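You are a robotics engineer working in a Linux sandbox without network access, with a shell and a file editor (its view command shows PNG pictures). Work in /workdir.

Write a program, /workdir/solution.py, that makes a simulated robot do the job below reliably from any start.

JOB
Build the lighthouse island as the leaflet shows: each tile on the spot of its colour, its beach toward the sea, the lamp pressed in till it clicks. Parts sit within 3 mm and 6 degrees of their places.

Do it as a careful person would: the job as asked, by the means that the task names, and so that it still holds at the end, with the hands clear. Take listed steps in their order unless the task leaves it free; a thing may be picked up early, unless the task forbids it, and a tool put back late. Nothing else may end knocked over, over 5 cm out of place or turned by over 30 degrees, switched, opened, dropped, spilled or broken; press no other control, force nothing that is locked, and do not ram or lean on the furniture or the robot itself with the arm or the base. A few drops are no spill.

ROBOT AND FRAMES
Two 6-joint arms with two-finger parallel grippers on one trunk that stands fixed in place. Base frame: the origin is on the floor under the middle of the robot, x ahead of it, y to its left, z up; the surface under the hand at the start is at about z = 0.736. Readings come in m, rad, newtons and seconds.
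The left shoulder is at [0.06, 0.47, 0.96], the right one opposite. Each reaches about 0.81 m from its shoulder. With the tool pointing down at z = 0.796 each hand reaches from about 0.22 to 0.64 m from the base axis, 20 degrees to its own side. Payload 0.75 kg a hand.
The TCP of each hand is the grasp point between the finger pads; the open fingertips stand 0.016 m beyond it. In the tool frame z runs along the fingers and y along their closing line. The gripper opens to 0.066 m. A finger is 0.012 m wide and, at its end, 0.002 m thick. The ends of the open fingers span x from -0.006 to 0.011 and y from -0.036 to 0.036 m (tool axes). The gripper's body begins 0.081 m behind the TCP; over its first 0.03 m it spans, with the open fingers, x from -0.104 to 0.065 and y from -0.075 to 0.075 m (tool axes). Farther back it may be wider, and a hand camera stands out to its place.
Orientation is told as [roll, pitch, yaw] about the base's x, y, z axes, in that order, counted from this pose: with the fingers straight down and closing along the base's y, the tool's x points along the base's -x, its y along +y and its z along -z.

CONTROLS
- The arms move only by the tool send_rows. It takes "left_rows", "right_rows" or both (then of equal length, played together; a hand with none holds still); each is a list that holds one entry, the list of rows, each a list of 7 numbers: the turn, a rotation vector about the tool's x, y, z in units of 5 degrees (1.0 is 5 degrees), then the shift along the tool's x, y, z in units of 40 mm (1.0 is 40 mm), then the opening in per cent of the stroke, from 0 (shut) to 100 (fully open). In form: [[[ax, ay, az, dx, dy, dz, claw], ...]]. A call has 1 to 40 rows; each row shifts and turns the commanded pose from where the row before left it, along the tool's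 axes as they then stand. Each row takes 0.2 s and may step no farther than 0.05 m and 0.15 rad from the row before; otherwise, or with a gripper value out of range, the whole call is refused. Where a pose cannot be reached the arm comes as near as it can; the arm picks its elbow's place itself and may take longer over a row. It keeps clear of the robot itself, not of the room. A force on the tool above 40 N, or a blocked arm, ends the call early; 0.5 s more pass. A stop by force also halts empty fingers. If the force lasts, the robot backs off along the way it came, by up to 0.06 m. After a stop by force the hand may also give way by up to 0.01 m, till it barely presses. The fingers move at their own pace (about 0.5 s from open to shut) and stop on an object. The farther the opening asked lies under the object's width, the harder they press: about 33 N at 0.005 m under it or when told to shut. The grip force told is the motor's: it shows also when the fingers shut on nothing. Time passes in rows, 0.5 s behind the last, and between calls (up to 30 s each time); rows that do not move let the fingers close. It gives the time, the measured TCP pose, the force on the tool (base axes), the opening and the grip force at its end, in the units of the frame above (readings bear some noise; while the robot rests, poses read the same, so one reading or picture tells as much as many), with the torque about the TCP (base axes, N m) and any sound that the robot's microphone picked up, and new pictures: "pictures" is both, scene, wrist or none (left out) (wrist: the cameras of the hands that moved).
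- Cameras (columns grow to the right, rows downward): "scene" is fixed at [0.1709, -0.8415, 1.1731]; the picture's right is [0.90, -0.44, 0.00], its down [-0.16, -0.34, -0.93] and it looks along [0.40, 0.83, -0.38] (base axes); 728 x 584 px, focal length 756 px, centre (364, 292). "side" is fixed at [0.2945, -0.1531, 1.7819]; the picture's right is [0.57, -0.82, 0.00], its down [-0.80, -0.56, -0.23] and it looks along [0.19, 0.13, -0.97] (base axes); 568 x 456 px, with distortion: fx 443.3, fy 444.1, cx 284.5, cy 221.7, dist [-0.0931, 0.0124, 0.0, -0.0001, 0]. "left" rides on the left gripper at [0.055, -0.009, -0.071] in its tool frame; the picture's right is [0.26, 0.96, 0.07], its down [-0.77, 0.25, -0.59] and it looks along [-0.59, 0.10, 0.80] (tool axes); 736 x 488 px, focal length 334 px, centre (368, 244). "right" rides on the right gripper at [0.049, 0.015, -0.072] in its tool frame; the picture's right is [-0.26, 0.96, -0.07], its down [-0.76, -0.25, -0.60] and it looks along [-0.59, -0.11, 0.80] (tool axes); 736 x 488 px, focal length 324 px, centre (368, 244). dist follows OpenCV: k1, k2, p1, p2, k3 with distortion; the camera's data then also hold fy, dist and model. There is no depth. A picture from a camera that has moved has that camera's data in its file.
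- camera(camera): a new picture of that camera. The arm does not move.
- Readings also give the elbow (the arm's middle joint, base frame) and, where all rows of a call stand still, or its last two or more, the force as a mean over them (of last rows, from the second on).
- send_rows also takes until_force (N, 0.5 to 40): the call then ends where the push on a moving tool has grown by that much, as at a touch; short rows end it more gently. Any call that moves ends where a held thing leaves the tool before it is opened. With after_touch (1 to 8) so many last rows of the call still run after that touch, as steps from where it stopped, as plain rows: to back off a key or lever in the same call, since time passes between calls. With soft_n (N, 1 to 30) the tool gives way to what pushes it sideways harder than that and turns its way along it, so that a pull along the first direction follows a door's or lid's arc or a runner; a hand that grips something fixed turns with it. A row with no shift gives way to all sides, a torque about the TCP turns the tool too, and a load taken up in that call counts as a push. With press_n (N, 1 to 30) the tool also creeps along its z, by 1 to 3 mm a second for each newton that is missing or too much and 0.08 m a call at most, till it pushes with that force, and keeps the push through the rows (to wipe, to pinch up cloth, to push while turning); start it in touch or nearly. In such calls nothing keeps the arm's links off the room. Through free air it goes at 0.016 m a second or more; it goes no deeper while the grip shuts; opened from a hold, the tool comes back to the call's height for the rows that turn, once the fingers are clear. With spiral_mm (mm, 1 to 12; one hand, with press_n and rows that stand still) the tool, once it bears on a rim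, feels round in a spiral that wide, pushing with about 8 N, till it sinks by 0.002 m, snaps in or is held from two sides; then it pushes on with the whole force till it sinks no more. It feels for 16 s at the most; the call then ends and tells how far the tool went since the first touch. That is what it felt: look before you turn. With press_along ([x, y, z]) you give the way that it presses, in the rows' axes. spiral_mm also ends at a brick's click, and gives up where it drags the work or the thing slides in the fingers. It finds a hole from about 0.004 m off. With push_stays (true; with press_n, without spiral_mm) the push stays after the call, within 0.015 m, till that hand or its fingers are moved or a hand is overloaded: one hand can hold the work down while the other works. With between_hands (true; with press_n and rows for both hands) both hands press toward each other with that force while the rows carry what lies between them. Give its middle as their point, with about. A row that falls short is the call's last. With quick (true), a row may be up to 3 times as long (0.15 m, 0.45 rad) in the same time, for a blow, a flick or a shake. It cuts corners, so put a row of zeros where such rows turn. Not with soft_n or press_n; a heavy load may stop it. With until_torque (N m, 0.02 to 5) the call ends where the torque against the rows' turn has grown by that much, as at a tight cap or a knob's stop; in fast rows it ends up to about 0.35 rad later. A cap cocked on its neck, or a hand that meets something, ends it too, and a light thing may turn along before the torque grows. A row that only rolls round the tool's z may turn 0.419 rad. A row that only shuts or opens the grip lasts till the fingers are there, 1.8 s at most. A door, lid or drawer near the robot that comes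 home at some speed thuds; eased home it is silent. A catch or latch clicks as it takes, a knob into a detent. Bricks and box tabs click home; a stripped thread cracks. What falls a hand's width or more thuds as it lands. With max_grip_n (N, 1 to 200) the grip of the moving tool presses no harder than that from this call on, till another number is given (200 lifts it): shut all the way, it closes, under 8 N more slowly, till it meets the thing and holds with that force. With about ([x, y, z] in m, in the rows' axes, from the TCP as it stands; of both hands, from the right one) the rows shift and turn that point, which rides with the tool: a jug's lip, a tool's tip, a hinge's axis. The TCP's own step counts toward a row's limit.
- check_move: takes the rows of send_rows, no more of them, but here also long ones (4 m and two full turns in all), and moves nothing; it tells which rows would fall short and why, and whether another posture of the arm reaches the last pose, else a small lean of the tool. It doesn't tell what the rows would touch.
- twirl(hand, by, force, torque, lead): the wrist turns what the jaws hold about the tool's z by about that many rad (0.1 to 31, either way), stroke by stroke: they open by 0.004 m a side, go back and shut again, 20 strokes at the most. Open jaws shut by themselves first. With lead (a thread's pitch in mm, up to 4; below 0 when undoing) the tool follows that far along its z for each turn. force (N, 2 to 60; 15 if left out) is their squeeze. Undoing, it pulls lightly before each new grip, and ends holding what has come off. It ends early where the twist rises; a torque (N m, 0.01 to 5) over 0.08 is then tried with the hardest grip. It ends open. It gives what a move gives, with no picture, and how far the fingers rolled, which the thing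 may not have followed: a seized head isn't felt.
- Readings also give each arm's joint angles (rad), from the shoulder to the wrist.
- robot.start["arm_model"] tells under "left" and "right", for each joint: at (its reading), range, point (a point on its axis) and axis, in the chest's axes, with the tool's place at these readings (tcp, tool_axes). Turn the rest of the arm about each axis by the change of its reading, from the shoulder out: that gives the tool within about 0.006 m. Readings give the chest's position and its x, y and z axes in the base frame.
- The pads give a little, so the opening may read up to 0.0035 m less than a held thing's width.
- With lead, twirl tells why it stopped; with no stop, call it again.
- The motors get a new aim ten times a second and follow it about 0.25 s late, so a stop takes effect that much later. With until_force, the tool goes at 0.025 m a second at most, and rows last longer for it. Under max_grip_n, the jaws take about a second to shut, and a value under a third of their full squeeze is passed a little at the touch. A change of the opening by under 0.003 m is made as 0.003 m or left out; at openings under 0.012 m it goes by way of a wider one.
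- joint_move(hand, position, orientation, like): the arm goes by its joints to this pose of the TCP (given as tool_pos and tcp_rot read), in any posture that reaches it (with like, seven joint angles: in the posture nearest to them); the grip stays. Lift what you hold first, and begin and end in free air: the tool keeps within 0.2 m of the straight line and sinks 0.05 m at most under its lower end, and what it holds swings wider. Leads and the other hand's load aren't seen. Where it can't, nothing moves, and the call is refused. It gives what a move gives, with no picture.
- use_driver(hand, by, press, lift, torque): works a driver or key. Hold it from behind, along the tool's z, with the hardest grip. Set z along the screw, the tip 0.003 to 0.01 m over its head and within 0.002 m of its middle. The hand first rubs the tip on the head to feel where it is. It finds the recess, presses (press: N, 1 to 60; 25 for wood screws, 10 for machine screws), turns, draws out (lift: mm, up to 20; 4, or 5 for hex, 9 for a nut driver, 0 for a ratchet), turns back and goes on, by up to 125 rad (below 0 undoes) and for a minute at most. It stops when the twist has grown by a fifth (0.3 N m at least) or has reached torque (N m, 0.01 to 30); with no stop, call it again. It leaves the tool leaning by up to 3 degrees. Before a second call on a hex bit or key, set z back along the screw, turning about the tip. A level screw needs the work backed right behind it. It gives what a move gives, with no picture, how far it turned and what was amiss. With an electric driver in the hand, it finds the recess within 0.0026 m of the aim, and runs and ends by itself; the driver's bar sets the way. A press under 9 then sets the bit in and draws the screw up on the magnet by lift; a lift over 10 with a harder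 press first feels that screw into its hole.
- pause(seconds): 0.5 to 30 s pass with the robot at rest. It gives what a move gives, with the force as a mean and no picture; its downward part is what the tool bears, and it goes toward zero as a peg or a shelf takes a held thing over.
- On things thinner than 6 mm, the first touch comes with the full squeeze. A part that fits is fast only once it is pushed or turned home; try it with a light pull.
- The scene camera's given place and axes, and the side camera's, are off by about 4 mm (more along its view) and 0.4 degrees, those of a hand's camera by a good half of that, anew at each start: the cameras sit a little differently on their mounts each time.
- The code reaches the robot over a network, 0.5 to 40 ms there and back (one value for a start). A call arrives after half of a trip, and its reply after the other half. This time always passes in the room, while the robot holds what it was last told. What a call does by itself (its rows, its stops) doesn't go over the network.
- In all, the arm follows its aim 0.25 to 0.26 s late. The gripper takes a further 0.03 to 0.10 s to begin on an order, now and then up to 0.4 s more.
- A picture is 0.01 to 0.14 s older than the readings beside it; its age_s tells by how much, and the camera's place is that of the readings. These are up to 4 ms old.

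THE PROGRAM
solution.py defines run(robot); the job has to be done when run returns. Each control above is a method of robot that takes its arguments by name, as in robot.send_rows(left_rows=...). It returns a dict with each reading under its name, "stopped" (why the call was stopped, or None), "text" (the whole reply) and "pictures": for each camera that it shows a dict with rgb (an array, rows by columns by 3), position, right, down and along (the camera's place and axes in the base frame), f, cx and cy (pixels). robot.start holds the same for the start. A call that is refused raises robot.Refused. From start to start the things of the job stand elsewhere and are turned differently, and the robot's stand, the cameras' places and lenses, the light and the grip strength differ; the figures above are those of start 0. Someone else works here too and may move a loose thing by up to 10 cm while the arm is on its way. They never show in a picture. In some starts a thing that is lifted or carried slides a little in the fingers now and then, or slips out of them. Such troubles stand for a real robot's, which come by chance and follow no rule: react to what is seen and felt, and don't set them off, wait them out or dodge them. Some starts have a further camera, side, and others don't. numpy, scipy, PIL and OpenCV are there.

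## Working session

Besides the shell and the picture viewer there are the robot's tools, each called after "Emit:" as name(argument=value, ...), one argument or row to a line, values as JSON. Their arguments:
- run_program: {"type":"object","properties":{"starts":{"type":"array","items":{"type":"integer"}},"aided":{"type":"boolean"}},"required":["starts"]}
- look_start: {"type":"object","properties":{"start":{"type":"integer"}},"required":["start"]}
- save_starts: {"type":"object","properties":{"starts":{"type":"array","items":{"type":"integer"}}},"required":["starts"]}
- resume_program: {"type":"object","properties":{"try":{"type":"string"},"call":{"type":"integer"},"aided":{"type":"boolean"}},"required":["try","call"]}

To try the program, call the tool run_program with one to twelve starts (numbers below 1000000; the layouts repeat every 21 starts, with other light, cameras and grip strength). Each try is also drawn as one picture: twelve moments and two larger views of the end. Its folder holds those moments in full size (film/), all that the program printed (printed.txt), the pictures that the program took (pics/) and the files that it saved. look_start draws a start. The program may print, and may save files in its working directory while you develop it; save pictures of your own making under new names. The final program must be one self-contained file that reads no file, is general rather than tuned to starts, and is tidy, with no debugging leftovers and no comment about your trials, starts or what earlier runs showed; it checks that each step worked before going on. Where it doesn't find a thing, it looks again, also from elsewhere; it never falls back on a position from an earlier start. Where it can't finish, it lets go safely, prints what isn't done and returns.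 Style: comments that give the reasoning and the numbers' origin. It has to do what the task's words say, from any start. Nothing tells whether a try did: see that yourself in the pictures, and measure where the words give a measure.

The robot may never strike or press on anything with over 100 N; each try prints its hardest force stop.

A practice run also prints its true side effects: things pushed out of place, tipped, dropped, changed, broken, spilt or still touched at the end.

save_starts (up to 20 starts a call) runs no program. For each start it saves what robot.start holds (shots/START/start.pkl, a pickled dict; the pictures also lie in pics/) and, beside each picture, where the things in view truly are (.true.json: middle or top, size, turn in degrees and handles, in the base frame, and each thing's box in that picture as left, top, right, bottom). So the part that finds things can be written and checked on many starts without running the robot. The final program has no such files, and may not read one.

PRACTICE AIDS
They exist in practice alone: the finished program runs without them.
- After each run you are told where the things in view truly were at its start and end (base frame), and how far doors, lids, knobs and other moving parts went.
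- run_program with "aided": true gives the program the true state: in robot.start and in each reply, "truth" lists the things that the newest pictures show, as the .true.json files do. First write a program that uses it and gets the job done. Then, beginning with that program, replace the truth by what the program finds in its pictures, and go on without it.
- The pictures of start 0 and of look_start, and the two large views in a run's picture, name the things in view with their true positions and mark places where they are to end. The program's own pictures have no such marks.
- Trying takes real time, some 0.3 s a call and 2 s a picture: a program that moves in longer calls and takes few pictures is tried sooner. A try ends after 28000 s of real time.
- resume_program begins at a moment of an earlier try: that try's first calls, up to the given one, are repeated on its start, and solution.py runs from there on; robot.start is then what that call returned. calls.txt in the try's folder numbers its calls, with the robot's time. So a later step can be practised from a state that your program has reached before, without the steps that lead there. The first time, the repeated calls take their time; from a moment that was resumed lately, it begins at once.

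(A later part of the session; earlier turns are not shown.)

```bash
cd /workdir && cat src/40_arm.py src/50_survey.py
```

```text
# -------------------------------------------------------------------------------- arms

# Link lengths as robot.start["arm_model"] gives them.
UPPER_ARM, FOREARM, HAND = np.array([0.05955, 0.0, 0.3]), 0.3, 0.1997
FLANGE = np.array([[0.0, 0, 1], [0, 1, 0], [-1, 0, 0]])
STROKE, SPARE = 0.066, 0.012  # to take a part, the fingers open by SPARE more than its width
# Friction and sag make each joint trail its aim.  These leads, for rising and for falling
# angles, are measured ones; each arm refines them as it goes.
LEADS = np.array([[2, -5, 1, 4, 0, 5], [-2, -38, -13, -4, -8, -5]]) * 0.001
STIFFNESS = np.array([155, 230, 430, 50, 95, 25])  # N m a radian, from pressing on a firm top
FAST, SLOW = 0.028, 0.004  # metres a row, on average


def forward(joints):
    """The tool's pose from the shoulder, and each joint's axis and a point on it."""
    axes, at, lines = np.eye(3), np.zeros(3), []
    links = ((2, 0), (1, UPPER_ARM), (1, FOREARM * heading(0)), (0, 0), (1, 0), (0, HAND * heading(0)))
    for angle, (axis, link) in zip(joints - np.array([0, 0, np.pi / 2, 0, 0, 0]), links):
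        lines.append((axes[:, axis], at))
        axes = axes @ (rx, ry, rz)[axis](angle)
        at = at + axes @ (link * np.ones(3))
    return frame(at, axes @ FLANGE), np.array(lines)


def backward(tool):
    """The joint angles for a tool's pose from the shoulder, elbow up and wrist bent down."""
    wrist = tool[:3, 3] - HAND * tool[:3, 2]
    upper, crank = norm(UPPER_ARM), np.arctan2(UPPER_ARM[0], UPPER_ARM[2])
    bend = np.arccos(np.clip((wrist @ wrist - upper ** 2 - FOREARM ** 2) / (2 * upper * FOREARM), -1, 1))
    shoulder = (np.arctan2(norm(wrist[:2]), wrist[2]) - crank
                - np.arctan2(FOREARM * np.sin(bend), upper + FOREARM * np.cos(bend)))
    m = (rz(bearing(wrist)) @ ry(shoulder + bend + crank - np.pi / 2)).T @ tool[:3, :3] @ FLANGE.T
    return np.array([bearing(wrist), shoulder, bend + crank, np.arctan2(m[1, 0], -m[2, 0]),
                     np.arccos(np.clip(m[0, 0], -1, 1)), np.arctan2(m[0, 1], m[0, 2])])


def hand_points(opening):
    """Points on the fingers, the camera and the front of the gripper's body (tool frame)."""
    points = [(x, y, -81) for x in np.linspace(-104, 65, 11) for y in np.linspace(-75, 75, 9)]
    points += [(x, y, -62) for x in (45, 65) for y in (-25, 0, 25)]
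    for z in (15.8, 10, 3, -5, -15, -25, -40, -55):
        least, most, inner, outer = (np.interp(z, FINGER[:, 0], column) for column in FINGER.T[1:])
        points += [(x, side * (opening / MM / 2 + y), z) for side in (1, -1)
                   for x in (least, (least + most) / 2, most) for y in (inner, outer)]
    return np.array(points) * MM


class Arm:
    """One arm with its camera.  Poses going in and out are true ones, as far as is known."""

    def __init__(self, robot, side):
        self.robot, self.side = robot, side
        self.sign = 1 if side == 'left' else -1
        self.mirror = np.array([-self.sign, 1, 1, -self.sign, 1, -self.sign])
        self.root = np.array([0.06, 0.47 * self.sign, 0.96])  # the shoulder, as told
        self.leads = LEADS.copy()
        self.claw, self.clicked = 100.0, False
        self.read(robot.start)
        self.command = self.aim = None  # the pose and joint angles last ordered; set by jump
        camera = robot.start['pictures'][side]
        axes = Rotation.from_matrix(np.array([camera[k] for k in ('right', 'down', 'along')]).T)
        self.bracket = inv(self.as_read(self.joints)) @ frame(camera['position'], axes.as_matrix())
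        self.correct(np.zeros(15))

    # -- what is where

    def correct(self, errors):
        """Takes on errors of the joints' zeros (6), the camera's mount (6) and the shoulder (3)."""
        self.errors, self.offsets = errors, errors[:6]
        self.mount = about(self.bracket[:3, 3], turn(errors[9:12]), errors[6:9]) @ self.bracket
        self.shoulder = self.root + errors[12:15]

    def as_read(self, joints):
        return frame(self.root) @ forward(joints)[0]

    def tool_at(self, joints):
        return frame(self.shoulder) @ forward(joints + self.offsets)[0]

    def joints_for(self, tool):
        return backward(frame(-self.shoulder) @ tool) - self.offsets

    @property
    def tool(self):
        return self.tool_at(self.joints)

    def levers(self, point):
        """How a point that rides with the tool moves with each joint (3 x 6)."""
        axes, centres = forward(self.joints + self.offsets)[1].transpose(1, 0, 2)
        return np.cross(axes, point - self.shoulder - centres).T

    def strain(self, tool):
        """0 for an easy pose, growing toward the joints' limits, and infinite beyond."""
        q = self.joints_for(tool)
        spin = self.course(tool)[5] - q[0]
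        # A straight wrist is a singular one, so its bend counts as a limit too.
        room = np.array([(1.16 - q[1]) * 2, q[2] - 0.5, q[4] - 0.25, 2.05 - q[4],
                         1.3 - abs(q[3]), 2.85 - abs(q[5]), 2.85 - abs(spin)])
        return np.exp(-room / 0.12).sum() if room.min() > 0 else np.inf

    def read(self, reply):
        # The tool's place is told more finely than the joints' angles, so these come from it.
        axes = Rotation.from_euler('xyz', reply[self.side + '_tcp_rot']).as_matrix() @ DOWN
        self.joints = backward(frame(reply[self.side + '_tool_pos'] - self.root, axes))
        self.opening = reply[self.side + '_grip_width']
        self.clicked |= any(sound in str(reply.get('heard')) for sound in ('click', 'snap'))

    def look(self):
        reply = self.send([], pictures='wrist')
        picture = Picture(reply['pictures'][self.side], self.joints, self.opening)
        picture.pose = self.mount
        for rings in finger_rings(self.opening, spare=2.5):
            for section in zip(rings, rings[1:]):
                hull = cv2.convexHull(picture.project(np.vstack(section) * MM).astype(np.int32))
                cv2.fillConvexPoly(picture.free, hull, 0)
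        return self.situate(picture)

    def situate(self, picture):
        picture.pose = self.tool_at(picture.joints) @ self.mount
        return picture

    # -- motion

    def jump(self, tool):
        """Moves by the joints, through free air.  This also makes the ordered pose known."""
        aim = self.joints_for(tool)
        command = self.as_read(aim)
        angles = Rotation.from_matrix(command[:3, :3] @ DOWN).as_euler('xyz')
        reply = self.robot.joint_move(hand=self.side, position=command[:3, 3].tolist(),
                                      orientation=angles.tolist(),
                                      like=np.insert(aim * self.mirror, 2, 0).tolist())
        self.aim, self.command = aim, command
        self.take(reply)

    def take(self, reply):
        self.read(reply)
        trouble = reply['stopped'] or next((key for key in reply if 'out of reach' in key), None)
        if trouble:  # the robot then goes on from where it stands
            self.aim, self.command = self.joints, self.as_read(self.joints)
            raise Setback('the %s arm stopped: %s' % (self.side, trouble))

    def send(self, aims, rest=1, **options):
        """Runs through joint aims as rows, and rests so that the arm has caught up."""
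        rows = []
        for aim in aims:
            goal = self.as_read(aim)
            step = inv(self.command) @ goal
            swing = Rotation.from_matrix(step[:3, :3]).as_rotvec()
            pieces = int(max(norm(step[:3, 3]) / 0.049, norm(swing) / 0.148)) + 1
            for i in range(pieces):
                shift = turn(-swing * i / pieces) @ step[:3, 3] / pieces
                rows.append([*(swing / pieces / (5 * DEG)).tolist(), *(shift / 0.04).tolist(), self.claw])
            self.aim, self.command = aim, goal
        rows += [[0.0] * 6 + [self.claw]] * rest
        for i in range(0, len(rows), 40):
            reply = self.robot.send_rows(**{self.side + '_rows': [rows[i:i + 40]]}, **options)
            self.take(reply)
        return reply

    def grip(self, opening, **options):
        claw = float(min(100 * opening / STROKE, 100))
        if claw != self.claw:
            self.claw = claw
            self.send([], rest=4, **options)  # the fingers may begin 0.5 s late

    def course(self, tool):
        """A pose as wrist x and y, height, lean (2) and yaw.  Ways that are straight in these
        stay within reach, and turn the hand the way round that its last joint allows."""
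        wrist, lean = tool[:3, 3] - HAND * tool[:3, 2], shortest_turn(-UP, tool[:3, 2])
        outward = bearing(wrist - self.shoulder)
        yaw = outward + wrap(yaw_of(turn(-lean) @ tool[:3, :3] @ DOWN) - outward)
        return np.array([wrist[0], wrist[1], tool[2, 3], lean[0], lean[1], yaw])

    def between(self, start, goal, shares):
        a, b = self.course(start), self.course(goal)
        for share in shares:
            x, y, z, lean_x, lean_y, yaw = a + (b - a) * share
            axes = turn([lean_x, lean_y, 0]) @ rz(yaw) @ DOWN
            yield frame((x + HAND * axes[0, 2], y + HAND * axes[1, 2], z), axes)

    def glide(self, *goals, pace=FAST):
        """Moves through poses, each joint's aim leading by as much as that joint trails."""
        start, expected, aims, run = self.tool, self.joints, [self.aim], np.zeros(6)
        for goal in goals:
            swing = norm((self.course(goal) - self.course(start))[3:])
            rows = int(max(norm(goal[:3, 3] - start[:3, 3]) / pace, swing / 0.1)) + 3
            for tool in self.between(start, goal, np.sin(np.linspace(0, np.pi / 2, rows + 1)[1:]) ** 2):
                joints = self.joints_for(tool)
                change = np.where(abs(joints - expected) > 0.001, joints - expected, 0)
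                run = np.where(change * run < 0, 0, run) + change
                expected = expected + change
                aims.append(np.where(run == 0, aims[-1], joints + np.where(run > 0, *self.leads)))
            start = goal
        self.send(aims[1:], rest=2)
        surprise = (self.aim - self.joints - self.leads).clip(-0.01, 0.01)
        self.leads += 0.3 * surprise * np.array([run > 0.015, run < -0.015])

    def nudge(self, change):
        """Turns single joints a little; one that sticks is urged on further each time."""
        fresh, urged = self.joints + change + np.where(change > 0, *self.leads), self.aim + 0.5 * change + 0.001 * np.sign(change)
        self.send([np.where((fresh - urged) * change > 0, fresh, urged)], rest=2)

    def miss(self, goal, point):
        """How far a point of the tool is beside the shoulder's arc through its goal, how high
        over the goal, and by how much the tool has still to yaw."""
        tool = self.tool
        gap, arc = apply(goal, point) - apply(tool, point), self.levers(apply(tool, point))[:, 1]
        return gap - arc * gap[2] / arc[2], -gap[2], yaw_of(goal @ inv(tool))

    def over(self, goal, point, height):
        """The pose from which the shoulder alone lowers a point of the tool onto its goal."""
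        arc = self.levers(apply(goal, point))[:, 1]
        return frame(arc * height / arc[2]) @ goal

    def poise(self, goal, point, heights, tolerance):
        """Brings a point of the tool onto that arc, between two heights over its goal.

        Elbow and wrist stick and then slip by a millimetre or two, so this may take some
        tries.  The shoulder is left alone if it can be: it trails far and unevenly.
        """
        for _ in range(8):
            side, height, yaw = self.miss(goal, point)
            level = heights[0] <= height <= heights[1]
            if norm(side) < tolerance and level and abs(yaw) < 0.8 * DEG:
                return
            tool = self.tool
            levers, change = self.levers(apply(tool, point)), np.zeros(6)
            change[5] = yaw / tool[2, 2] * (abs(yaw) > 0.6 * DEG)
            wanted = apply(self.over(goal, point, np.mean(heights)), point) - apply(tool, point) - levers @ change
            by_wrist = np.linalg.solve(levers[:, [0, 1, 4]], wanted)
            pitch = (self.joints - self.joints_for(goal))[[1, 2, 4]].sum() + by_wrist[1:].sum()
            helper = 4 if abs(pitch) < 1.3 * DEG else 2
            change[[0, 1, helper]] = np.linalg.solve(levers[:, [0, 1, helper]], wanted)
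            outward, across = (side @ rz(self.joints[0]))[:2]
            change[0] *= abs(across) > 0.6 * tolerance
            change[helper] *= abs(outward) > 0.7 * tolerance
            height += levers[2, helper] * change[helper]
            change[1] = (np.mean(heights) - height) / levers[2, 1] * (not heights[0] <= height <= heights[1])
            self.nudge(change)

    def eased(self):
        """Aims in the middle of the joints' friction, where none is about to slip."""
        middle = self.joints + self.leads.mean(0)
        return np.clip(self.aim, middle - 0.002, middle + 0.002)

    def sink(self, point, depth):
        """Lowers a point of the tool by the shoulder alone; the other joints stay stuck."""
        aim = self.eased()
        aim[1] = (max(self.aim[1], self.joints[1] + self.leads[0, 1])
                  - depth / self.levers(apply(self.tool, point))[2, 1])
        self.send([(self.aim + aim) / 2, aim], rest=2)

    def press(self, point, newtons, sideways=0.0, home=None):
        """Bears down with a point of the tool, from the joint angles home if given.

        The joints yield unequally, so an aim straight below would push a tower over.  Each is
        wound up by just its share of the force instead.
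        """
        torques = self.levers(apply(self.tool, point)).T @ (sideways - newtons * UP)
        friction = (self.leads[0] - self.leads[1]) / 2 * [0, 1, 0, 0, 0, 0]
        aim = (self.joints if home is None else home) + self.leads.mean(0) + friction + torques / STIFFNESS
        self.send([(self.aim + aim) / 2, aim], rest=2)


# ------------------------------------------------------- finding the board and the trays

TABLE = 0.736  # as told, to a centimetre: good enough to aim the first looks
TRAY_FLOOR, TRAY_RIM = 5 * MM, 20 * MM
GOOD_BOARD = 0.42  # a true fit finds 0.5 to 0.8 of the board's edges, a false one under 0.3


def leaning(azimuth, tilt):
    """The axes of a tool that faces an azimuth and whose fingers are tilted up that way."""
    return rz(azimuth) @ ry(-tilt) @ DOWN


def viewpoint(arm, point, distance, azimuth, tilt):
    """A tool pose that shows a point 17 degrees off the fingers' way, where they hide nothing."""
    axes = leaning(azimuth, tilt)
    sight = ry(-17 * DEG) @ UP
    return frame(point - axes @ (distance * sight + arm.mount[:3, 3]), axes)


def telling_views(arm, point):
    """Six views of a point from postures as unlike each other as can be."""
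    outward, views = bearing(point - arm.shoulder), []
    for azimuth, tilt, distance in product(range(-150, 151, 30), range(-10, 41, 10), (0.21, 0.3)):
        tool = viewpoint(arm, point, distance, outward + azimuth * DEG, tilt * DEG)
        x, _, z = apply(tool, hand_points(STROKE)).T
        # The hand stays over the parts, short of the leaflet, and off the robot's trunk.
        if arm.strain(tool) < 0.7 and z.min() > point[2] + 0.1 and 0.2 < x.min() < x.max() < point[0] + 0.12:
            views.append(tool)
    weights = np.array([2, 2, 2, 1, 1, 0.7])  # the big joints move the camera most
    postures = np.array([arm.joints_for(tool) for tool in views]) * weights
    gaps, chosen = norm(postures - arm.joints * weights, axis=1), []
    for _ in range(6):
        chosen.append(gaps.argmax())
        gaps = np.minimum(gaps, norm(postures - postures[chosen[-1]], axis=1))
    return [views[i] for i in sorted(chosen, key=lambda i: postures[i, 5])]


def views_round(arm, centre, twist):
    """Four views that between them show 0.2 m all round a point on the table."""
    views = []
    for azimuth, back in ((75, 0.09), (0, -0.03), (-75, 0.09), (0, 0.16)):
        azimuth = azimuth * DEG * arm.sign + twist
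        at = centre - back * heading(azimuth) + 0.17 * UP
        at[0] = np.clip(at[0], 0.3, 0.56)  # between the robot's trunk and the leaflet
        away = (at - arm.shoulder) * (1, 1, 0)
        views.append(frame(at - unit(away) * max(norm(away) - 0.53, 0), leaning(azimuth, 0)))
    return views


def find_board(picture, table=TABLE):
    """The board's pose in one picture, at nominal scale and up to a half turn; or None."""
    step, half = 2.5 * MM, 56
    plane = flat_grid(0.45, step) + (0.45, 0, table + SEA_TOP * MM)
    rows, columns, shown = picture.index(plane)
    tones = picture.tones[rows, columns]
    blue = (tones[:, 1] < -0.25) & (tones[:, 2] < -0.1)  # the sea has about -0.8 and -0.5
    side = int(np.sqrt(len(plane)))
    top_view = (np.where(blue, 1, -1) * shown).reshape(side, side).astype('f4')
    centres = np.array([np.zeros(3)] + [PITCH * heading(a) for a in CELL_ANGLES])
    guesses = []
    for yaw in np.arange(0, 180, 4) * DEG:
        for zoom in (0.88, 0.96, 1.04, 1.12):
            local = flat_grid(half * step, step) @ rz(yaw) / zoom / MM
            pattern = np.where((abs(local[:, :2]) < SEA_HALF).all(1), 1.0, -1.0)
            pattern[norm(local[:, None] - centres, axis=2).min(1) < 15] = -3  # the spots
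            scores = cv2.matchTemplate(top_view, (pattern + 1).reshape(2 * half + 1, -1).astype('f4'),
                                       cv2.TM_CCORR)
            _, score, _, (column, row) = cv2.minMaxLoc(scores)
            at = plane[(row + half) * side + column + half]
            guesses.append((score, picture.eye + (at - picture.eye) / zoom - SEA_TOP * MM * UP, yaw))
    shape = Shape(board_mesh(['white'] * 6))
    best, best_quality = None, GOOD_BOARD
    for _, at, yaw in sorted(guesses, key=lambda guess: -guess[0])[:4]:
        pose = frame(at, rz(yaw))
        motion, quality = fit([picture], [(shape, pose)], [], slack(20, 20, 5, 5), (12, 9, 7, 5, 3, 2))
        if quality > best_quality:
            best, best_quality = motion @ pose, quality
        if quality > 1.25 * GOOD_BOARD:
            break
    return best


def read_spots(pictures, board, scale):
    """Names the colours of the six outer spots."""
    places = apply(board, np.array([PITCH * heading(a) + SEA_TOP * UP for a in CELL_ANGLES]) * MM * scale)
    total, count = np.zeros((6, 3)), np.zeros((6, 1))
    for picture in pictures:
        rows, columns, shown = picture.index(places[:, None] + flat_grid(6 * MM, 3 * MM))
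        total += (picture.tones[rows, columns] * shown[..., None]).sum(1)
        count += shown.sum(1, keepdims=True)
    seen, known = total / np.maximum(count, 1), tone([PAINT[name] for name in SHORE])
    gaps = (seen - seen.mean(0))[:, None] - (known - known.mean(0))  # without the colour cast
    return [SHORE[i] for i in linear_sum_assignment((gaps ** 2).sum(2))[1]]


def camera_shift(arm, pictures):
    """How far the camera sits from its stated place, judged by the open fingertips."""
    views = []
    for picture in pictures:
        view = copy(picture)
        view.pose, view.free = arm.bracket, np.zeros_like(picture.free)
        for side in (1, -1):  # 70 pixels round a tip take in just its plain, wedge-shaped end
            x, y = view.project(np.array([4 * MM, side * picture.opening / 2, 15 * MM]))
            cv2.circle(view.free, (int(x), int(y)), 70, 1, -1)
        views.append(view)
    fingers = Shape(finger_mesh(pictures[0].opening))
    fingers.creases[:] = False  # black on black: only the silhouette shows
    return -fit(views, [(fingers, np.eye(4))], [], slack(3, 3, 1e-3, 1e-3), (22, 15, 10, 6, 3, 2))[0][:3, 3]


def calibrate(arm, sightings, board, scale, first):
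    """Finds the arm's errors that make all (picture, board's pose from the camera) agree.

    The first arm also settles where the board lies; the second arm's shoulder is placed to
    suit, so that both work in one frame.  Returns the board's pose and the kit's scale.
    """
    pictures = [picture for picture, _ in sightings]
    marks = flat_grid(0.06, 0.06)
    # Unknowns: the arm's 15 errors, the board's shift and yaw, the scale.  Their spreads follow
    # the task's figures: joints some degrees, camera some mm, sizes some percent.
    shoulder, place = (1e-5, 0.1) if first else (0.02, 1e-5)
    spread = np.array([0.02] * 3 + [0.06] * 3 + [0.4 * MM] * 3 + [0.2 * DEG] * 3 + [shoulder] * 3
                      + [place] * 4 + [0.1 if first else 0.002])
    usual = np.r_[np.zeros(6), camera_shift(arm, pictures), np.zeros(10), scale]

    def unpack(x):
        values = usual + spread * x
        arm.correct(values[:15])
        return frame(values[15:18]) @ board @ frame(axes=rz(values[18])), values[19]

    def misfits(x):
        pose, size = unpack(x)
        gaps = [apply(arm.situate(picture).pose, apply(seen, marks) * size) - apply(pose, marks * size)
                for picture, seen in sightings]
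        return np.r_[np.ravel(gaps) / MM, x]

    solution = least_squares(misfits, np.zeros(20), loss='soft_l1', f_scale=1.5)
    if np.percentile(abs(misfits(solution.x)[:-20]), 80) > 2:  # they agree to some tenths of a mm
        raise Setback('the %s hand\'s views of the board disagree' % arm.side)
    return unpack(solution.x)


def find_tray(pictures, inside, board):
    """The pose and half size of the square of straight edges round the given points."""
    step, sizes = 2 * MM, np.arange(125, 158)  # a tray is 0.28 m wide, give or take a tenth
    middle = np.r_[(inside.min(0) + inside.max(0))[:2] / 2, board[1][2, 3]]
    across, along = np.arange(-0.26, 0.26, step), np.linspace(-0.11, 0.11, 45)
    low = np.arange(len(across) - sizes[-1])[:, None]
    best = (-1, None, None)
    for yaw in np.arange(-45, 45, 1.0) * DEG:
        pairs = []
        for out, way in (rz(yaw).T[[0, 1]], rz(yaw).T[[1, 0]]):
            points = middle + (TRAY_RIM - 3 * MM) * UP + across[:, None, None] * out + along[:, None] * way
            beside = (abs(apply(inv(board[1]), points)) > board[0].points.max(0) + 8 * MM).any(2)
            strength, seen = 0, 25  # a line barely in view can't score high
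            for picture in pictures:
                x, y = np.moveaxis(unit(picture.project(points + MM * way) - picture.project(points)), -1, 0)
                rows, columns, shown = picture.index(points)
                field = picture.field[rows, columns, :2] * (shown & beside)[..., None]
                strength = strength + (field[..., 0] * (y * y - x * x) - field[..., 1] * 2 * x * y).sum(1)
                seen = seen + shown.sum(1)
            profile = np.convolve(strength / seen, np.ones(5) / 5, 'same')  # a rim is 10 mm wide
            profile = np.sqrt(profile.clip(0))  # four fair rims beat one strong edge
            spots = (inside - middle) @ out
            pairs.append((profile[low] + profile[low + sizes])
                         * (across[low] < spots.min()) * (across[low + sizes] > spots.max()))
        totals = np.max(pairs, 1).sum(0)
        if totals.max() > best[0]:
            half = sizes[totals.argmax()] * step / 2
            corner = across[np.argmax(pairs, 1)[:, totals.argmax()]]
            best = (totals.max(), frame(middle + rz(yaw)[:, :2] @ (corner + half), rz(yaw)), half)
    return best[1:]
```

```bash
cd /workdir && cat src/60_bench.py src/x2.py src/x4.py mk.sh
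```

```text
# ------------------------------------------------------------ what is where on the table

TRUNK = 0.172  # no point of a hand is let nearer to the robot than this x
SEEN = 0.22  # the likeness from which on a part counts as found
STILL_THERE = 0.33  # of a part's edges 0.4 to 0.8 show; where it is not, up to 0.2 seem to
FAINT = 0.25  # the same in the deep shadow between the fingers, or for yellow on brass
TILTS = np.r_[0:71:5, 90:121:15] * DEG  # of the hand against a part's axis
STEEP = 42 * DEG  # tilts beyond this are a last resort, as for a part that has fallen over

# The tool's pose in the part's frame, the part's width there, by how much the part is spun
# against its seat, and where it is first to be set down for a new grip (or None).
Plan = namedtuple('Plan', 'cost grasp width spin stopover')


def grasp_at(point, azimuth, tilt):
    """The tool's pose with the fingertips' ends at a point on an upright line.  However the
    hand is tilted, that line crosses the pads' middle, 3 to 6 mm from their ends."""
    on_pad = np.array([3.8 + 6 * np.sin(tilt), 0, 15.8 - max(3 - 6 * np.cos(tilt), 0)])
    return frame(point, leaning(azimuth, tilt)) @ frame(-MM * on_pad)


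class Relief:
    """A map of heights, for judging how near a hand comes to things."""

    STEP, CORNER, SIZE, LAYERS = 2 * MM, np.array([0.0, -0.8]), (800, 500), 8

    def __init__(self, table, trays, things):
        self.heights = np.full(self.SIZE, table, 'f4')
        square = np.array([(1, 1, 0), (1, -1, 0), (-1, -1, 0), (-1, 1, 0)])
        for pose, half in trays:
            # Other things stand beside the trays, the highest being a box.
            self.draw(apply(pose, square * 0.3 + (0, np.sign(pose[1, 3]) * (half + 0.325), 0)), table + 0.12)
            self.draw(apply(pose, square * (half + 4 * MM)), table + TRAY_RIM)
            self.draw(apply(pose, square * (half - 5 * MM)), table + TRAY_FLOOR)
        ground = self.heights.copy()
        triangles = np.vstack([apply(pose, shape.triangles) for shape, pose in things])
        for triangle in triangles[triangles[..., 2].max(1).argsort()]:
            self.draw(triangle, triangle[:, 2].max())
        self.heights = np.maximum(self.heights, ground)
        self.layers = np.dstack([
            cv2.dilate(self.heights, cv2.getStructuringElement(cv2.MORPH_ELLIPSE, (2 * n + 1,) * 2))
            for n in range(self.LAYERS)])

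    def cells(self, points):
        return np.rint((points[..., :2] - self.CORNER) / self.STEP).astype(np.int32)

    def draw(self, corners, height):
        cv2.fillConvexPoly(self.heights, self.cells(corners), float(height))

    def around(self, points):
        """The greatest heights within 0, 2, ... 14 mm of each point."""
        x, y = np.moveaxis(self.cells(points), -1, 0)
        return self.layers[y.clip(0, self.SIZE[0] - 1), x.clip(0, self.SIZE[1] - 1)]

    def gap(self, points):
        """How far the points are from anything beside them, up to 16 mm; 0 if one is inside."""
        return (self.around(points) < points[..., 2:]).sum(-1).min() * self.STEP


class Bench:
    """All that has been found out about the table, the board and the parts."""

    def __init__(self, board, scale, spots):
        self.board, self.table, self.mm, self.spots = board, board[2, 3], scale * MM, spots
        self.shapes = {name: Shape(kind.mesh, scale) for name, kind in KINDS.items()}
        self.shapes['board'] = Shape(board_mesh(spots), scale)
        self.trays = []
        self.loose = {}  # poses of the parts that lie about
        self.built = {'board': np.eye(4)}  # poses on the board
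        self.board_lost = False

    def pose(self, name):
        return self.board @ self.built[name] if name in self.built else self.loose[name]

    def things(self, names):
        return [(self.shapes[name], self.pose(name)) for name in names]

    def all_but(self, *names):
        return self.things(name for name in (*self.built, *self.loose) if name not in names)

    def relief(self, *without):
        return Relief(self.table, self.trays, self.all_but(*without))

    def seat(self, name):
        if name in SHORE:
            outward = CELL_ANGLES[self.spots.index(name)]
            return self.board @ frame((PITCH * heading(outward) + SEA_TOP * UP) * self.mm, rz(outward + np.pi / 2))
        return self.pose(KINDS[name].base) @ frame(np.array(KINDS[name].seat) * self.mm)

    def add(self, name, off):
        """Notes a part as built, with its pose against its seat."""
        self.built[name] = inv(self.board) @ self.seat(name) @ off
        del self.loose[name]

    # -- seeing

    def level_board(self):
        return frame((*self.board[:2, 3], self.table), rz(yaw_of(self.board)))

    def see_island(self, picture, others=()):
        """Fits the board with all that is built.  It may lean a little, as the arm errs."""
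        self.board = self.level_board()
        island = self.things(self.built)
        motion, quality = track(picture, island, others, slack(4, 2, 0.3, 2), flat_grid(12 * MM, MM))

        def support(shift):
            found = picture.match(moved(island, frame(shift) @ motion), others, 2, 5)
            return found.weights @ (abs(found.offsets) < 1.3)

        # The honeycomb repeats, so a board that was moved by a whole cell still fits in part.
        cells = [PITCH * self.mm * heading(a) for a in CELL_ANGLES + yaw_of(motion @ self.board)]
        self.board_lost = quality < GOOD_BOARD or max(map(support, cells)) > support(0 * UP)
        if not self.board_lost:
            self.board = motion @ self.board
        return not self.board_lost

    def find_island(self, pictures):
        """Seeks the board up to 0.2 m and 30 degrees from where it was."""
        known = self.board
        poses = [spun(known, angle * DEG) for angle in range(-30, 31, 3)]
        for self.board in scan(pictures, self.shapes['board'], poses, flat_grid(0.2, 3 * MM), 4):
            if any([self.see_island(picture) for picture in pictures]):
                self.board_lost = False
                return
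        self.board = known

    def off_axis(self, picture, name, pose):
        """How far a part of the tower is beside the axis that board and tiles alone give."""
        ground = [other for other in self.built if other not in TOWER]
        level = self.level_board()
        motion, _ = fit([picture], moved(self.things(ground), level @ inv(self.board)),
                        [*self.all_but(name, *ground), (self.shapes[name], pose)], slack(4, 2, 0.3, 2))
        return level[:3, :2] @ apply(inv(motion @ level), pose[:3, 3])[:2]

    def see_part(self, picture, name, prior, enough=STILL_THERE):
        """Fits a loose part near where it was; tells whether it is still there."""
        if tilt_of(self.loose[name]) > 3 * DEG:  # no level ground vouches for its height and tilt
            prior = np.minimum(prior, slack(2, 2, 4, 4))
        motion, quality = track(picture, self.things([name]), self.all_but(name), prior, flat_grid(10 * MM, MM))
        if quality > enough:
            self.loose[name] = motion @ self.loose[name]
        return quality > enough

    def standing(self, pictures, name, centre, shifts):
        """The likeliest upright poses of a part."""
        shape = self.shapes[name]
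        # A shore tile is first sought by its six sides, then turned all the way round.
        yaws = range(0, 60 if name in SHORE else KINDS[name].period or 1, 15)
        for pose in scan(pictures, shape, [frame(centre, rz(yaw * DEG)) for yaw in yaws], shifts, 5):
            if name in SHORE:
                pose, = scan(pictures, shape, [spun(pose, yaw * DEG) for yaw in range(0, 360, 12)],
                             flat_grid(8 * MM, 2 * MM), 1)
            yield pose

    def lying(self, pictures, name, centre, shifts):
        """The likeliest poses of a part on its side, each one both ways round."""
        shape = self.shapes[name]
        poses = [shape.laid(centre, rz(yaw * DEG) @ ry(90 * DEG) @ rz(roll * DEG))
                 for roll in range(0, KINDS[name].period or 1, 90) for yaw in range(0, 360, 15)]
        for pose in scan(pictures, shape, poses, shifts, 5):
            yield pose
            yield about(apply(pose, shape.middle), rz(np.pi)) @ pose

    def find_parts(self, pictures, names, centre):
        """Seeks parts within 0.2 m of a point.  Returns the names of those not found.

        At first they stand in their tray.  One that has got lost since may be on anything, and
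        may lean or, unless it is a flat tile, have fallen over.
        """
        lost, shifts = names[0] in self.loose, flat_grid(0.2, 3 * MM)
        shifts[:, 2] = self.relief(*self.loose).around(centre + shifts)[:, 0] - centre[2] if lost else TRAY_FLOOR
        others, found = self.all_but(*names), []
        for name in names:
            shape, poses = self.shapes[name], list(self.standing(pictures, name, centre, shifts))
            guesses = [(pose, slack(5, 1, 0.3, 10), 0) for pose in poses]
            if lost:  # a freer fit scores more by chance, hence its handicap
                poses += [] if KINDS[name].base == 'board' else self.lying(pictures, name, centre, shifts)
                guesses += [(pose, slack(5, 5, 15, 15), 0.06) for pose in poses]
            for pose, prior, handicap in guesses:
                pose = fit(pictures, [(shape, pose)], others, prior, (6, 5, 3, 2))[0] @ pose
                found.append((likeness(pictures, (shape, pose), others) - handicap, name, pose))
        missing, taken = list(names), [apply(pose, shape.middle) for shape, pose in others]
        for score, name, pose in sorted(found, key=lambda candidate: -candidate[0]):
            middle = apply(pose, self.shapes[name].middle)
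            if score > SEEN and name in missing and norm((taken - middle) * (1, 1, 0.5), axis=1).min() > 15 * MM:
                self.loose[name] = pose
                missing.remove(name)
                taken.append(middle)
        return missing

    # -- planning

    def awkwardness(self, arm, tool, hand, relief):
        """About 0 for an easy pose with room round the hand, 1 for a poor one, or infinite."""
        strain, points = arm.strain(tool), apply(tool, hand)
        if strain == np.inf or points[:, 0].min() < TRUNK or points[:, 2].min() < self.table:
            return np.inf
        gap = relief.gap(points + MM * UP)
        return strain + arm.strain(raised(tool, 0.07)) + (4 * np.exp(-gap / (3 * MM)) if gap else 30)

    def grasp_costs(self, arm, name, pose, relief):
        """The awkwardness of each grasp of a part at a pose, by azimuth and tilt."""
        kind, costs = KINDS[name], []
        for azimuth, width in kind.widths.items():
            hand = hand_points(min(width * self.mm + SPARE, STROKE))
            costs.append([self.awkwardness(arm, pose @ grasp_at(np.array(kind.nip) * self.mm, azimuth * DEG, tilt),
                                           hand, relief) for tilt in TILTS])
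        # Under a broad part held upright, the hand's camera would see nothing of the tower.
        best_tilt = 25 * DEG if name in TOWER and name != 'lamp' else 10 * DEG
        return np.array(costs) + (TILTS - best_tilt) ** 2 + 3 * (TILTS > STEEP)

    def join(self, name, start_costs, end_costs):
        """The best grasp that serves at both ends of a carry."""
        kind = KINDS[name]
        azimuths = np.array(list(kind.widths))
        spins = azimuths - azimuths[:, None]
        totals = start_costs[:, None] + end_costs
        totals[spins % (kind.period or 1) != 0] = np.inf
        i, j, k = np.unravel_index(totals.argmin(), totals.shape)
        return Plan(totals.min(), grasp_at(np.array(kind.nip) * self.mm, azimuths[i] * DEG, TILTS[k]),
                    kind.widths[azimuths[i]] * self.mm, spins[i, j] * DEG, None)

    def free_spot(self, arm, relief):
        """A level place in easy reach, with room for a part and the fingers."""
        spots = flat_grid(0.15, 0.01) + (0.4, 0.28 * arm.sign, 0)
        heights = relief.around(spots[:, None] + flat_grid(0.036, 0.012))
        spots[:, 2] = heights.min((1, 2))
        uneven = np.ptp(heights, axis=(1, 2)) > MM
        return spots[(uneven + norm(spots[:, :2] - (0.44, 0.26 * arm.sign), axis=1)).argmin()]

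    def resting_place(self, arm, name, held):
        """Where and how a part can be stood just as it is held."""
        relief, hand = self.relief(name), hand_points(arm.opening + SPARE)
        spot = self.free_spot(arm, relief)
        return min((frame(spot, rz(yaw * DEG)) for yaw in range(0, 360, 15)),
                   key=lambda pose: self.awkwardness(arm, pose @ inv(held), hand, relief))

    def plan(self, arm, name, stopovers=True):
        """How to bring a part to its seat.  Far out the hand must lean, and then it can't
        turn much: such a part is set down nearer by, partly turned, and gripped anew."""
        relief = self.relief(name)
        start, end = (self.grasp_costs(arm, name, pose, relief) for pose in (self.loose[name], self.seat(name)))
        best, detour = self.join(name, start, end), 1.0
        if stopovers and best.cost > start.min() + end.min() + detour:
            spot = self.free_spot(arm, relief)
            ways = [rz(yaw * DEG) for yaw in range(0, KINDS[name].period or 1, 30)]
            if tilt_of(self.loose[name]) > 60 * DEG:  # to be stood up, it must lie the right way
                ways += [rz(yaw * DEG) @ self.loose[name][:3, :3] for yaw in range(0, 360, 45)]
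            for stopover in (self.shapes[name].laid(spot, axes) for axes in ways):
                there = self.grasp_costs(arm, name, stopover, relief)
                first = self.join(name, start, there)
                cost = first.cost + self.join(name, there, end).cost + detour
                if cost < best.cost:
                    best = first._replace(cost=cost, stopover=stopover)
        return best

    def best_pull(self):
        """The shift that brings the board near the robot without running it into a tray."""
        corners = np.array(SEA_HALF + (0,)) * self.mm * [(1, 1, 0), (1, -1, 0), (-1, -1, 0), (-1, 1, 0)]
        outline = apply(self.board, np.linspace(corners, np.roll(corners, 1, 0), 40).reshape(-1, 3))

        def rub(shift):
            points = outline + np.linspace(0, 1, 25)[:, None, None] * shift
            return max(half + 8 * MM - abs(apply(inv(pose), points)[..., :2]).max(2).min()
                       for pose, half in self.trays)

        # The table begins at x = 0.17.  The left hand has the outer cells to reach, the right
        # hand only the middle, so a little to the left is best.
        furthest, at_first = min(0.19 - outline[:, 0].min(), 0), max(rub(np.zeros(3)), 0)
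        shifts = [np.array([x, y, 0]) for x in np.linspace(furthest, 0, 15) for y in np.arange(-30, 31) * 4 * MM]
        return min(shifts, key=lambda shift: shift[0] + 0.5 * abs(self.board[1, 3] + shift[1] - 0.03)
                   + 8 * max(rub(shift) - at_first, 0))

    def rib_grasp(self, arm, shift):
        """A pinch on a rib ahead of the board's middle, behind which the board trails straight."""
        relief, hand, choices = self.relief(), hand_points(SPARE + 3 * MM), [(np.inf, None)]
        empty = Relief(self.table, self.trays, self.things(self.loose))
        for cell, side, along in product(CELL_ANGLES, CELL_ANGLES, (-7, 0, 7)):
            point = (PITCH * heading(cell) + rz(side) @ (PITCH / 2, along, 0)) * self.mm
            askew = norm(shortest_turn(self.board[:3, :3] @ point, shift))
            for facing, tilt in product((-1, 1), TILTS[TILTS < STEEP] if askew < 20 * DEG else ()):
                grasp = grasp_at(point + (SEA_TOP + 1.5) * self.mm * UP, side + facing * np.pi / 2, tilt)
                cost = (self.awkwardness(arm, raised(self.board @ grasp, 8 * MM), hand, relief)
                        + self.awkwardness(arm, frame(shift) @ self.board @ grasp, hand, empty))
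                choices.append((cost + 5 * askew + tilt ** 2 - 5 * norm(point), grasp))
        return min(choices, key=lambda choice: choice[0])




# ======== DEBUG LAYER
import pickle,time,sys,os,traceback,builtins
np.set_printoptions(precision=1,suppress=True,linewidth=200)
_G=dict(b=None,tap=None,n=0,out=[],tracks=[])
def print(*a):
    t=_G['tap'];_G['out'].append('%4d %4.0f '%(len(t.log)-1,t.log[-1][2]['time'])+' '.join(str(x) for x in a))
def _v(T): return np.r_[T[:3,3]*1e3,Rotation.from_matrix(T[:3,:3]).as_rotvec()/DEG]
class Tap:
    def __init__(s,r): s.r=r;s.start=r.start;s.Refused=r.Refused;s.log=[('start',{},r.start)]
    def __getattr__(s,n):
        def f(**k):
            o=getattr(s.r,n)(**k);s.log.append((n,k,o))
            odd={x:v for x,v in o.items() if not x.startswith(('left_','right_','chest','left joints allow','right joints allow')) and x not in('text','time','truth','pictures','stops so far') and v is not None}
            if odd: print('!!',odd)
            if o['time']>_G.get('cap',1500) or _G.get('bad',0)>_G.get('maxbad',4): raise RuntimeError('cap')
            return o
        return f
def _ov(p,things,others,z=2):
    im=cv2.resize(p.rgb,None,fx=z,fy=z,interpolation=cv2.INTER_CUBIC).copy()
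    m=p.match(things,others,2.5)
    for q,o,w in zip(p.project(m.points),m.offsets,m.weights):
        cv2.circle(im,(int(round((q[0]+.5)*z-.5)),int(round((q[1]+.5)*z-.5))),1,(0,255,0) if w>0.4 and abs(o)<1 else (255,0,255),-1)
    return im,len(m.points)
_track=track
def track(picture,things,others,prior,*a,**kw):
    m,q=_track(picture,things,others,prior,*a,**kw);B=_G['b'].bench
    nm={id(v):k for k,v in B.shapes.items()};i=len(_G['tap'].log)-1;who=sys._getframe(1).f_code.co_name
    im,n=_ov(picture,[(s,m@p) for s,p in things],others)
    cv2.imwrite('o%04d_%s.jpg'%(i,nm[id(things[0][0])]),im[:,:,::-1],[1,80])
    _G['tracks'].append(dict(i=i,who=who,side=_G['b'].arm.side,pose=picture.pose,things=[(nm[id(s)],p) for s,p in things],others=[(nm[id(s)],p) for s,p in others if id(s) in nm],prior=prior,m=m,q=q,mm=B.mm,spots=B.spots,errors=_G['b'].arm.errors))
    p=things[0][1];print('    %s %s q%.2f n%d'%(who,nm[id(things[0][0])],q,n),np.r_[((m@p)-p)[:3,3]*1e3,_v(m)[3:]])
    return m,q
def _wrap(cls,name,after=None,before=None):
    f=getattr(cls,name)
    def g(s,*a,**k):
        n=len(_G['tap'].log)
        x=before(s,*a) if before else None
        r=f(s,*a,**k)
        if after: after(s,r,len(_G['tap'].log)-n,*a)
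        return r
    setattr(cls,name,g)
def _m(a,goal,pt):
    x=a.miss(goal,pt);return np.r_[(x[0]@rz(a.joints[0]))[:2]*1e3,x[1]*1e3,x[2]/DEG,tilt_of(goal@inv(a.tool))/DEG]
def _pb(a,goal,pt,*r): _G['m0']=_m(a,goal,pt);_G['goal']=goal,pt
_wrap(Arm,'poise',lambda a,r,n,goal,pt,*x:print('    poise',n,_G['m0'],'->',_m(a,goal,pt)),_pb)
for _n in ('sink','press'):
    _wrap(Arm,_n,lambda a,r,n,*x,_n=_n:print('    %s %.1f'%(_n if len(x)<3 else 'sway',x[1]*(1e3 if _n=='sink' else 1)),_m(a,*_G['goal']),'lead',((a.aim-a.joints)*1e3).round().astype(int),'F',np.array(_G['tap'].log[-1][2][a.side+'_wrist_force'])@rz(a.joints[0]),'w%.1f'%(a.opening*1e3)))
_wrap(Arm,'grip',lambda a,r,n,w:w==0 and print('    shut %.1f'%(a.opening*1e3)))
_wrap(Builder,'place',lambda b,r,n,name:print('PLACED' if r else 'NOT YET',name),lambda b,name:print('BEGIN',name))
_wrap(Builder,'pick',lambda b,r,n,name:print('  picked cost %.2f w%.1f tilt%.0f'%(r.cost,r.width*1e3,180-tilt_of(r.grasp)/DEG),'stop' if r.stopover is not None else '',_v(r.grasp@b.held)))
_wrap(Builder,'pull_board',lambda b,r,n:print('PULL',r,b.arm.side,_v(b.bench.board)))
_wrap(Builder,'survey',lambda b,r,n:print('SURVEY',b.arm.side,b.arm.errors*1e3,_v(b.bench.board),'%.4f'%(b.bench.mm*1e3)))
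_wrap(Builder,'search',None,lambda b,names,c:(print('  SEARCH',names),_G.update(bad=_G.get('bad',0)+(len(names)==1))))
def _cs(b,r,n,name,*x):
    B=b.bench;print('  seat',name,r,_v(inv(B.seat(name))@_G['last']))
_wrap(Bench,'see_part',lambda B,r,n,p,name,*x:(_G.update(last=B.loose[name]),r or print('    UNSEEN')))
_wrap(Builder,'check_seat',_cs)
_wrap(Bench,'off_axis',lambda B,r,n,*x:print('    off_axis',r*1e3))
_likeness=likeness
def likeness(p,th,o):
    s=_likeness(p,th,o)
    if len(_G['b'].bench.trays)==2 and s>0.15: print('    like %.2f'%s,apply(th[1],th[0].middle)*1e3,'tilt %.0f'%(tilt_of(th[1])/DEG))
    return s
_wrap(Builder,'build',None,lambda b:_G.update(b=b))
_run=run
def run(robot):
    t=_G['tap']=Tap(robot)
    try: _run(t)
    except Exception: print('CRASH',traceback.format_exc())
    open('dbg.txt','w').write('\n'.join(_G['out'])+'\n')
    for n,k,o in t.log:
        for p in (o.get('pictures') or {}).values(): p['rgb']=cv2.imencode('.png',p['rgb'])[1]
    pickle.dump((t.log[0][2],{i:o for i,(n,k,o) in enumerate(t.log) if i and o.get('pictures')},_G['tracks'],[(n,k,{a:b for a,b in o.items() if a!='pictures'}) for n,k,o in t.log]),open('ext.pkl','wb'))
    builtins.print(_G['out'][-1][:300])


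# ---- test harness: lets go of some parts on the way; lamp only by thumb
_G.update(maxbad=14,cap=2400,drop=None,todo=None)
_travel=Builder.travel
def _tr(b,goal,load=None):
    if _G['todo'] is None:
        rng=_G['rng']=np.random.default_rng(int(b.robot.start['left_tool_pos'][0]*1e4))
        _G['todo']={'beacon','lamp',*rng.choice(['rock',*SHORE],2,False),*rng.choice(['cottage','wide','red','slim','gallery','lantern','roof'],2,False)}
    if load in _G['todo']:
        _G['todo'].remove(load);a=b.arm;h=_G['rng'].uniform(.005,.04)
        a.glide(frame([*_G['rng'].uniform(-.012,.012,2),h])@a.tool);w=a.opening
        a.grip(w+.008);a.grip(0);print('  DROPPED',load,'%.0f'%(h*1e3),[(x['centre'],x['tilt']) for x in _G['tap'].log[-1][2].get('truth',[]) if load in x['name'] and (load!='harbour' or 'tile' in x['name'])])
        raise Setback('forced drop')
    _travel(b,goal,load)
Builder.travel=_tr
_pl=Builder.press_lamp
Builder.press_lamp=lambda b,p,n:_pl(b,p,n if n>20 else 6)
cd /workdir; cat src/[1-7]*.py > lib.py; if [ "$1" = final ]; then cp lib.py solution.py; else cat lib.py src/x2.py $1 > solution.py; fi; python -c "import solution"
```

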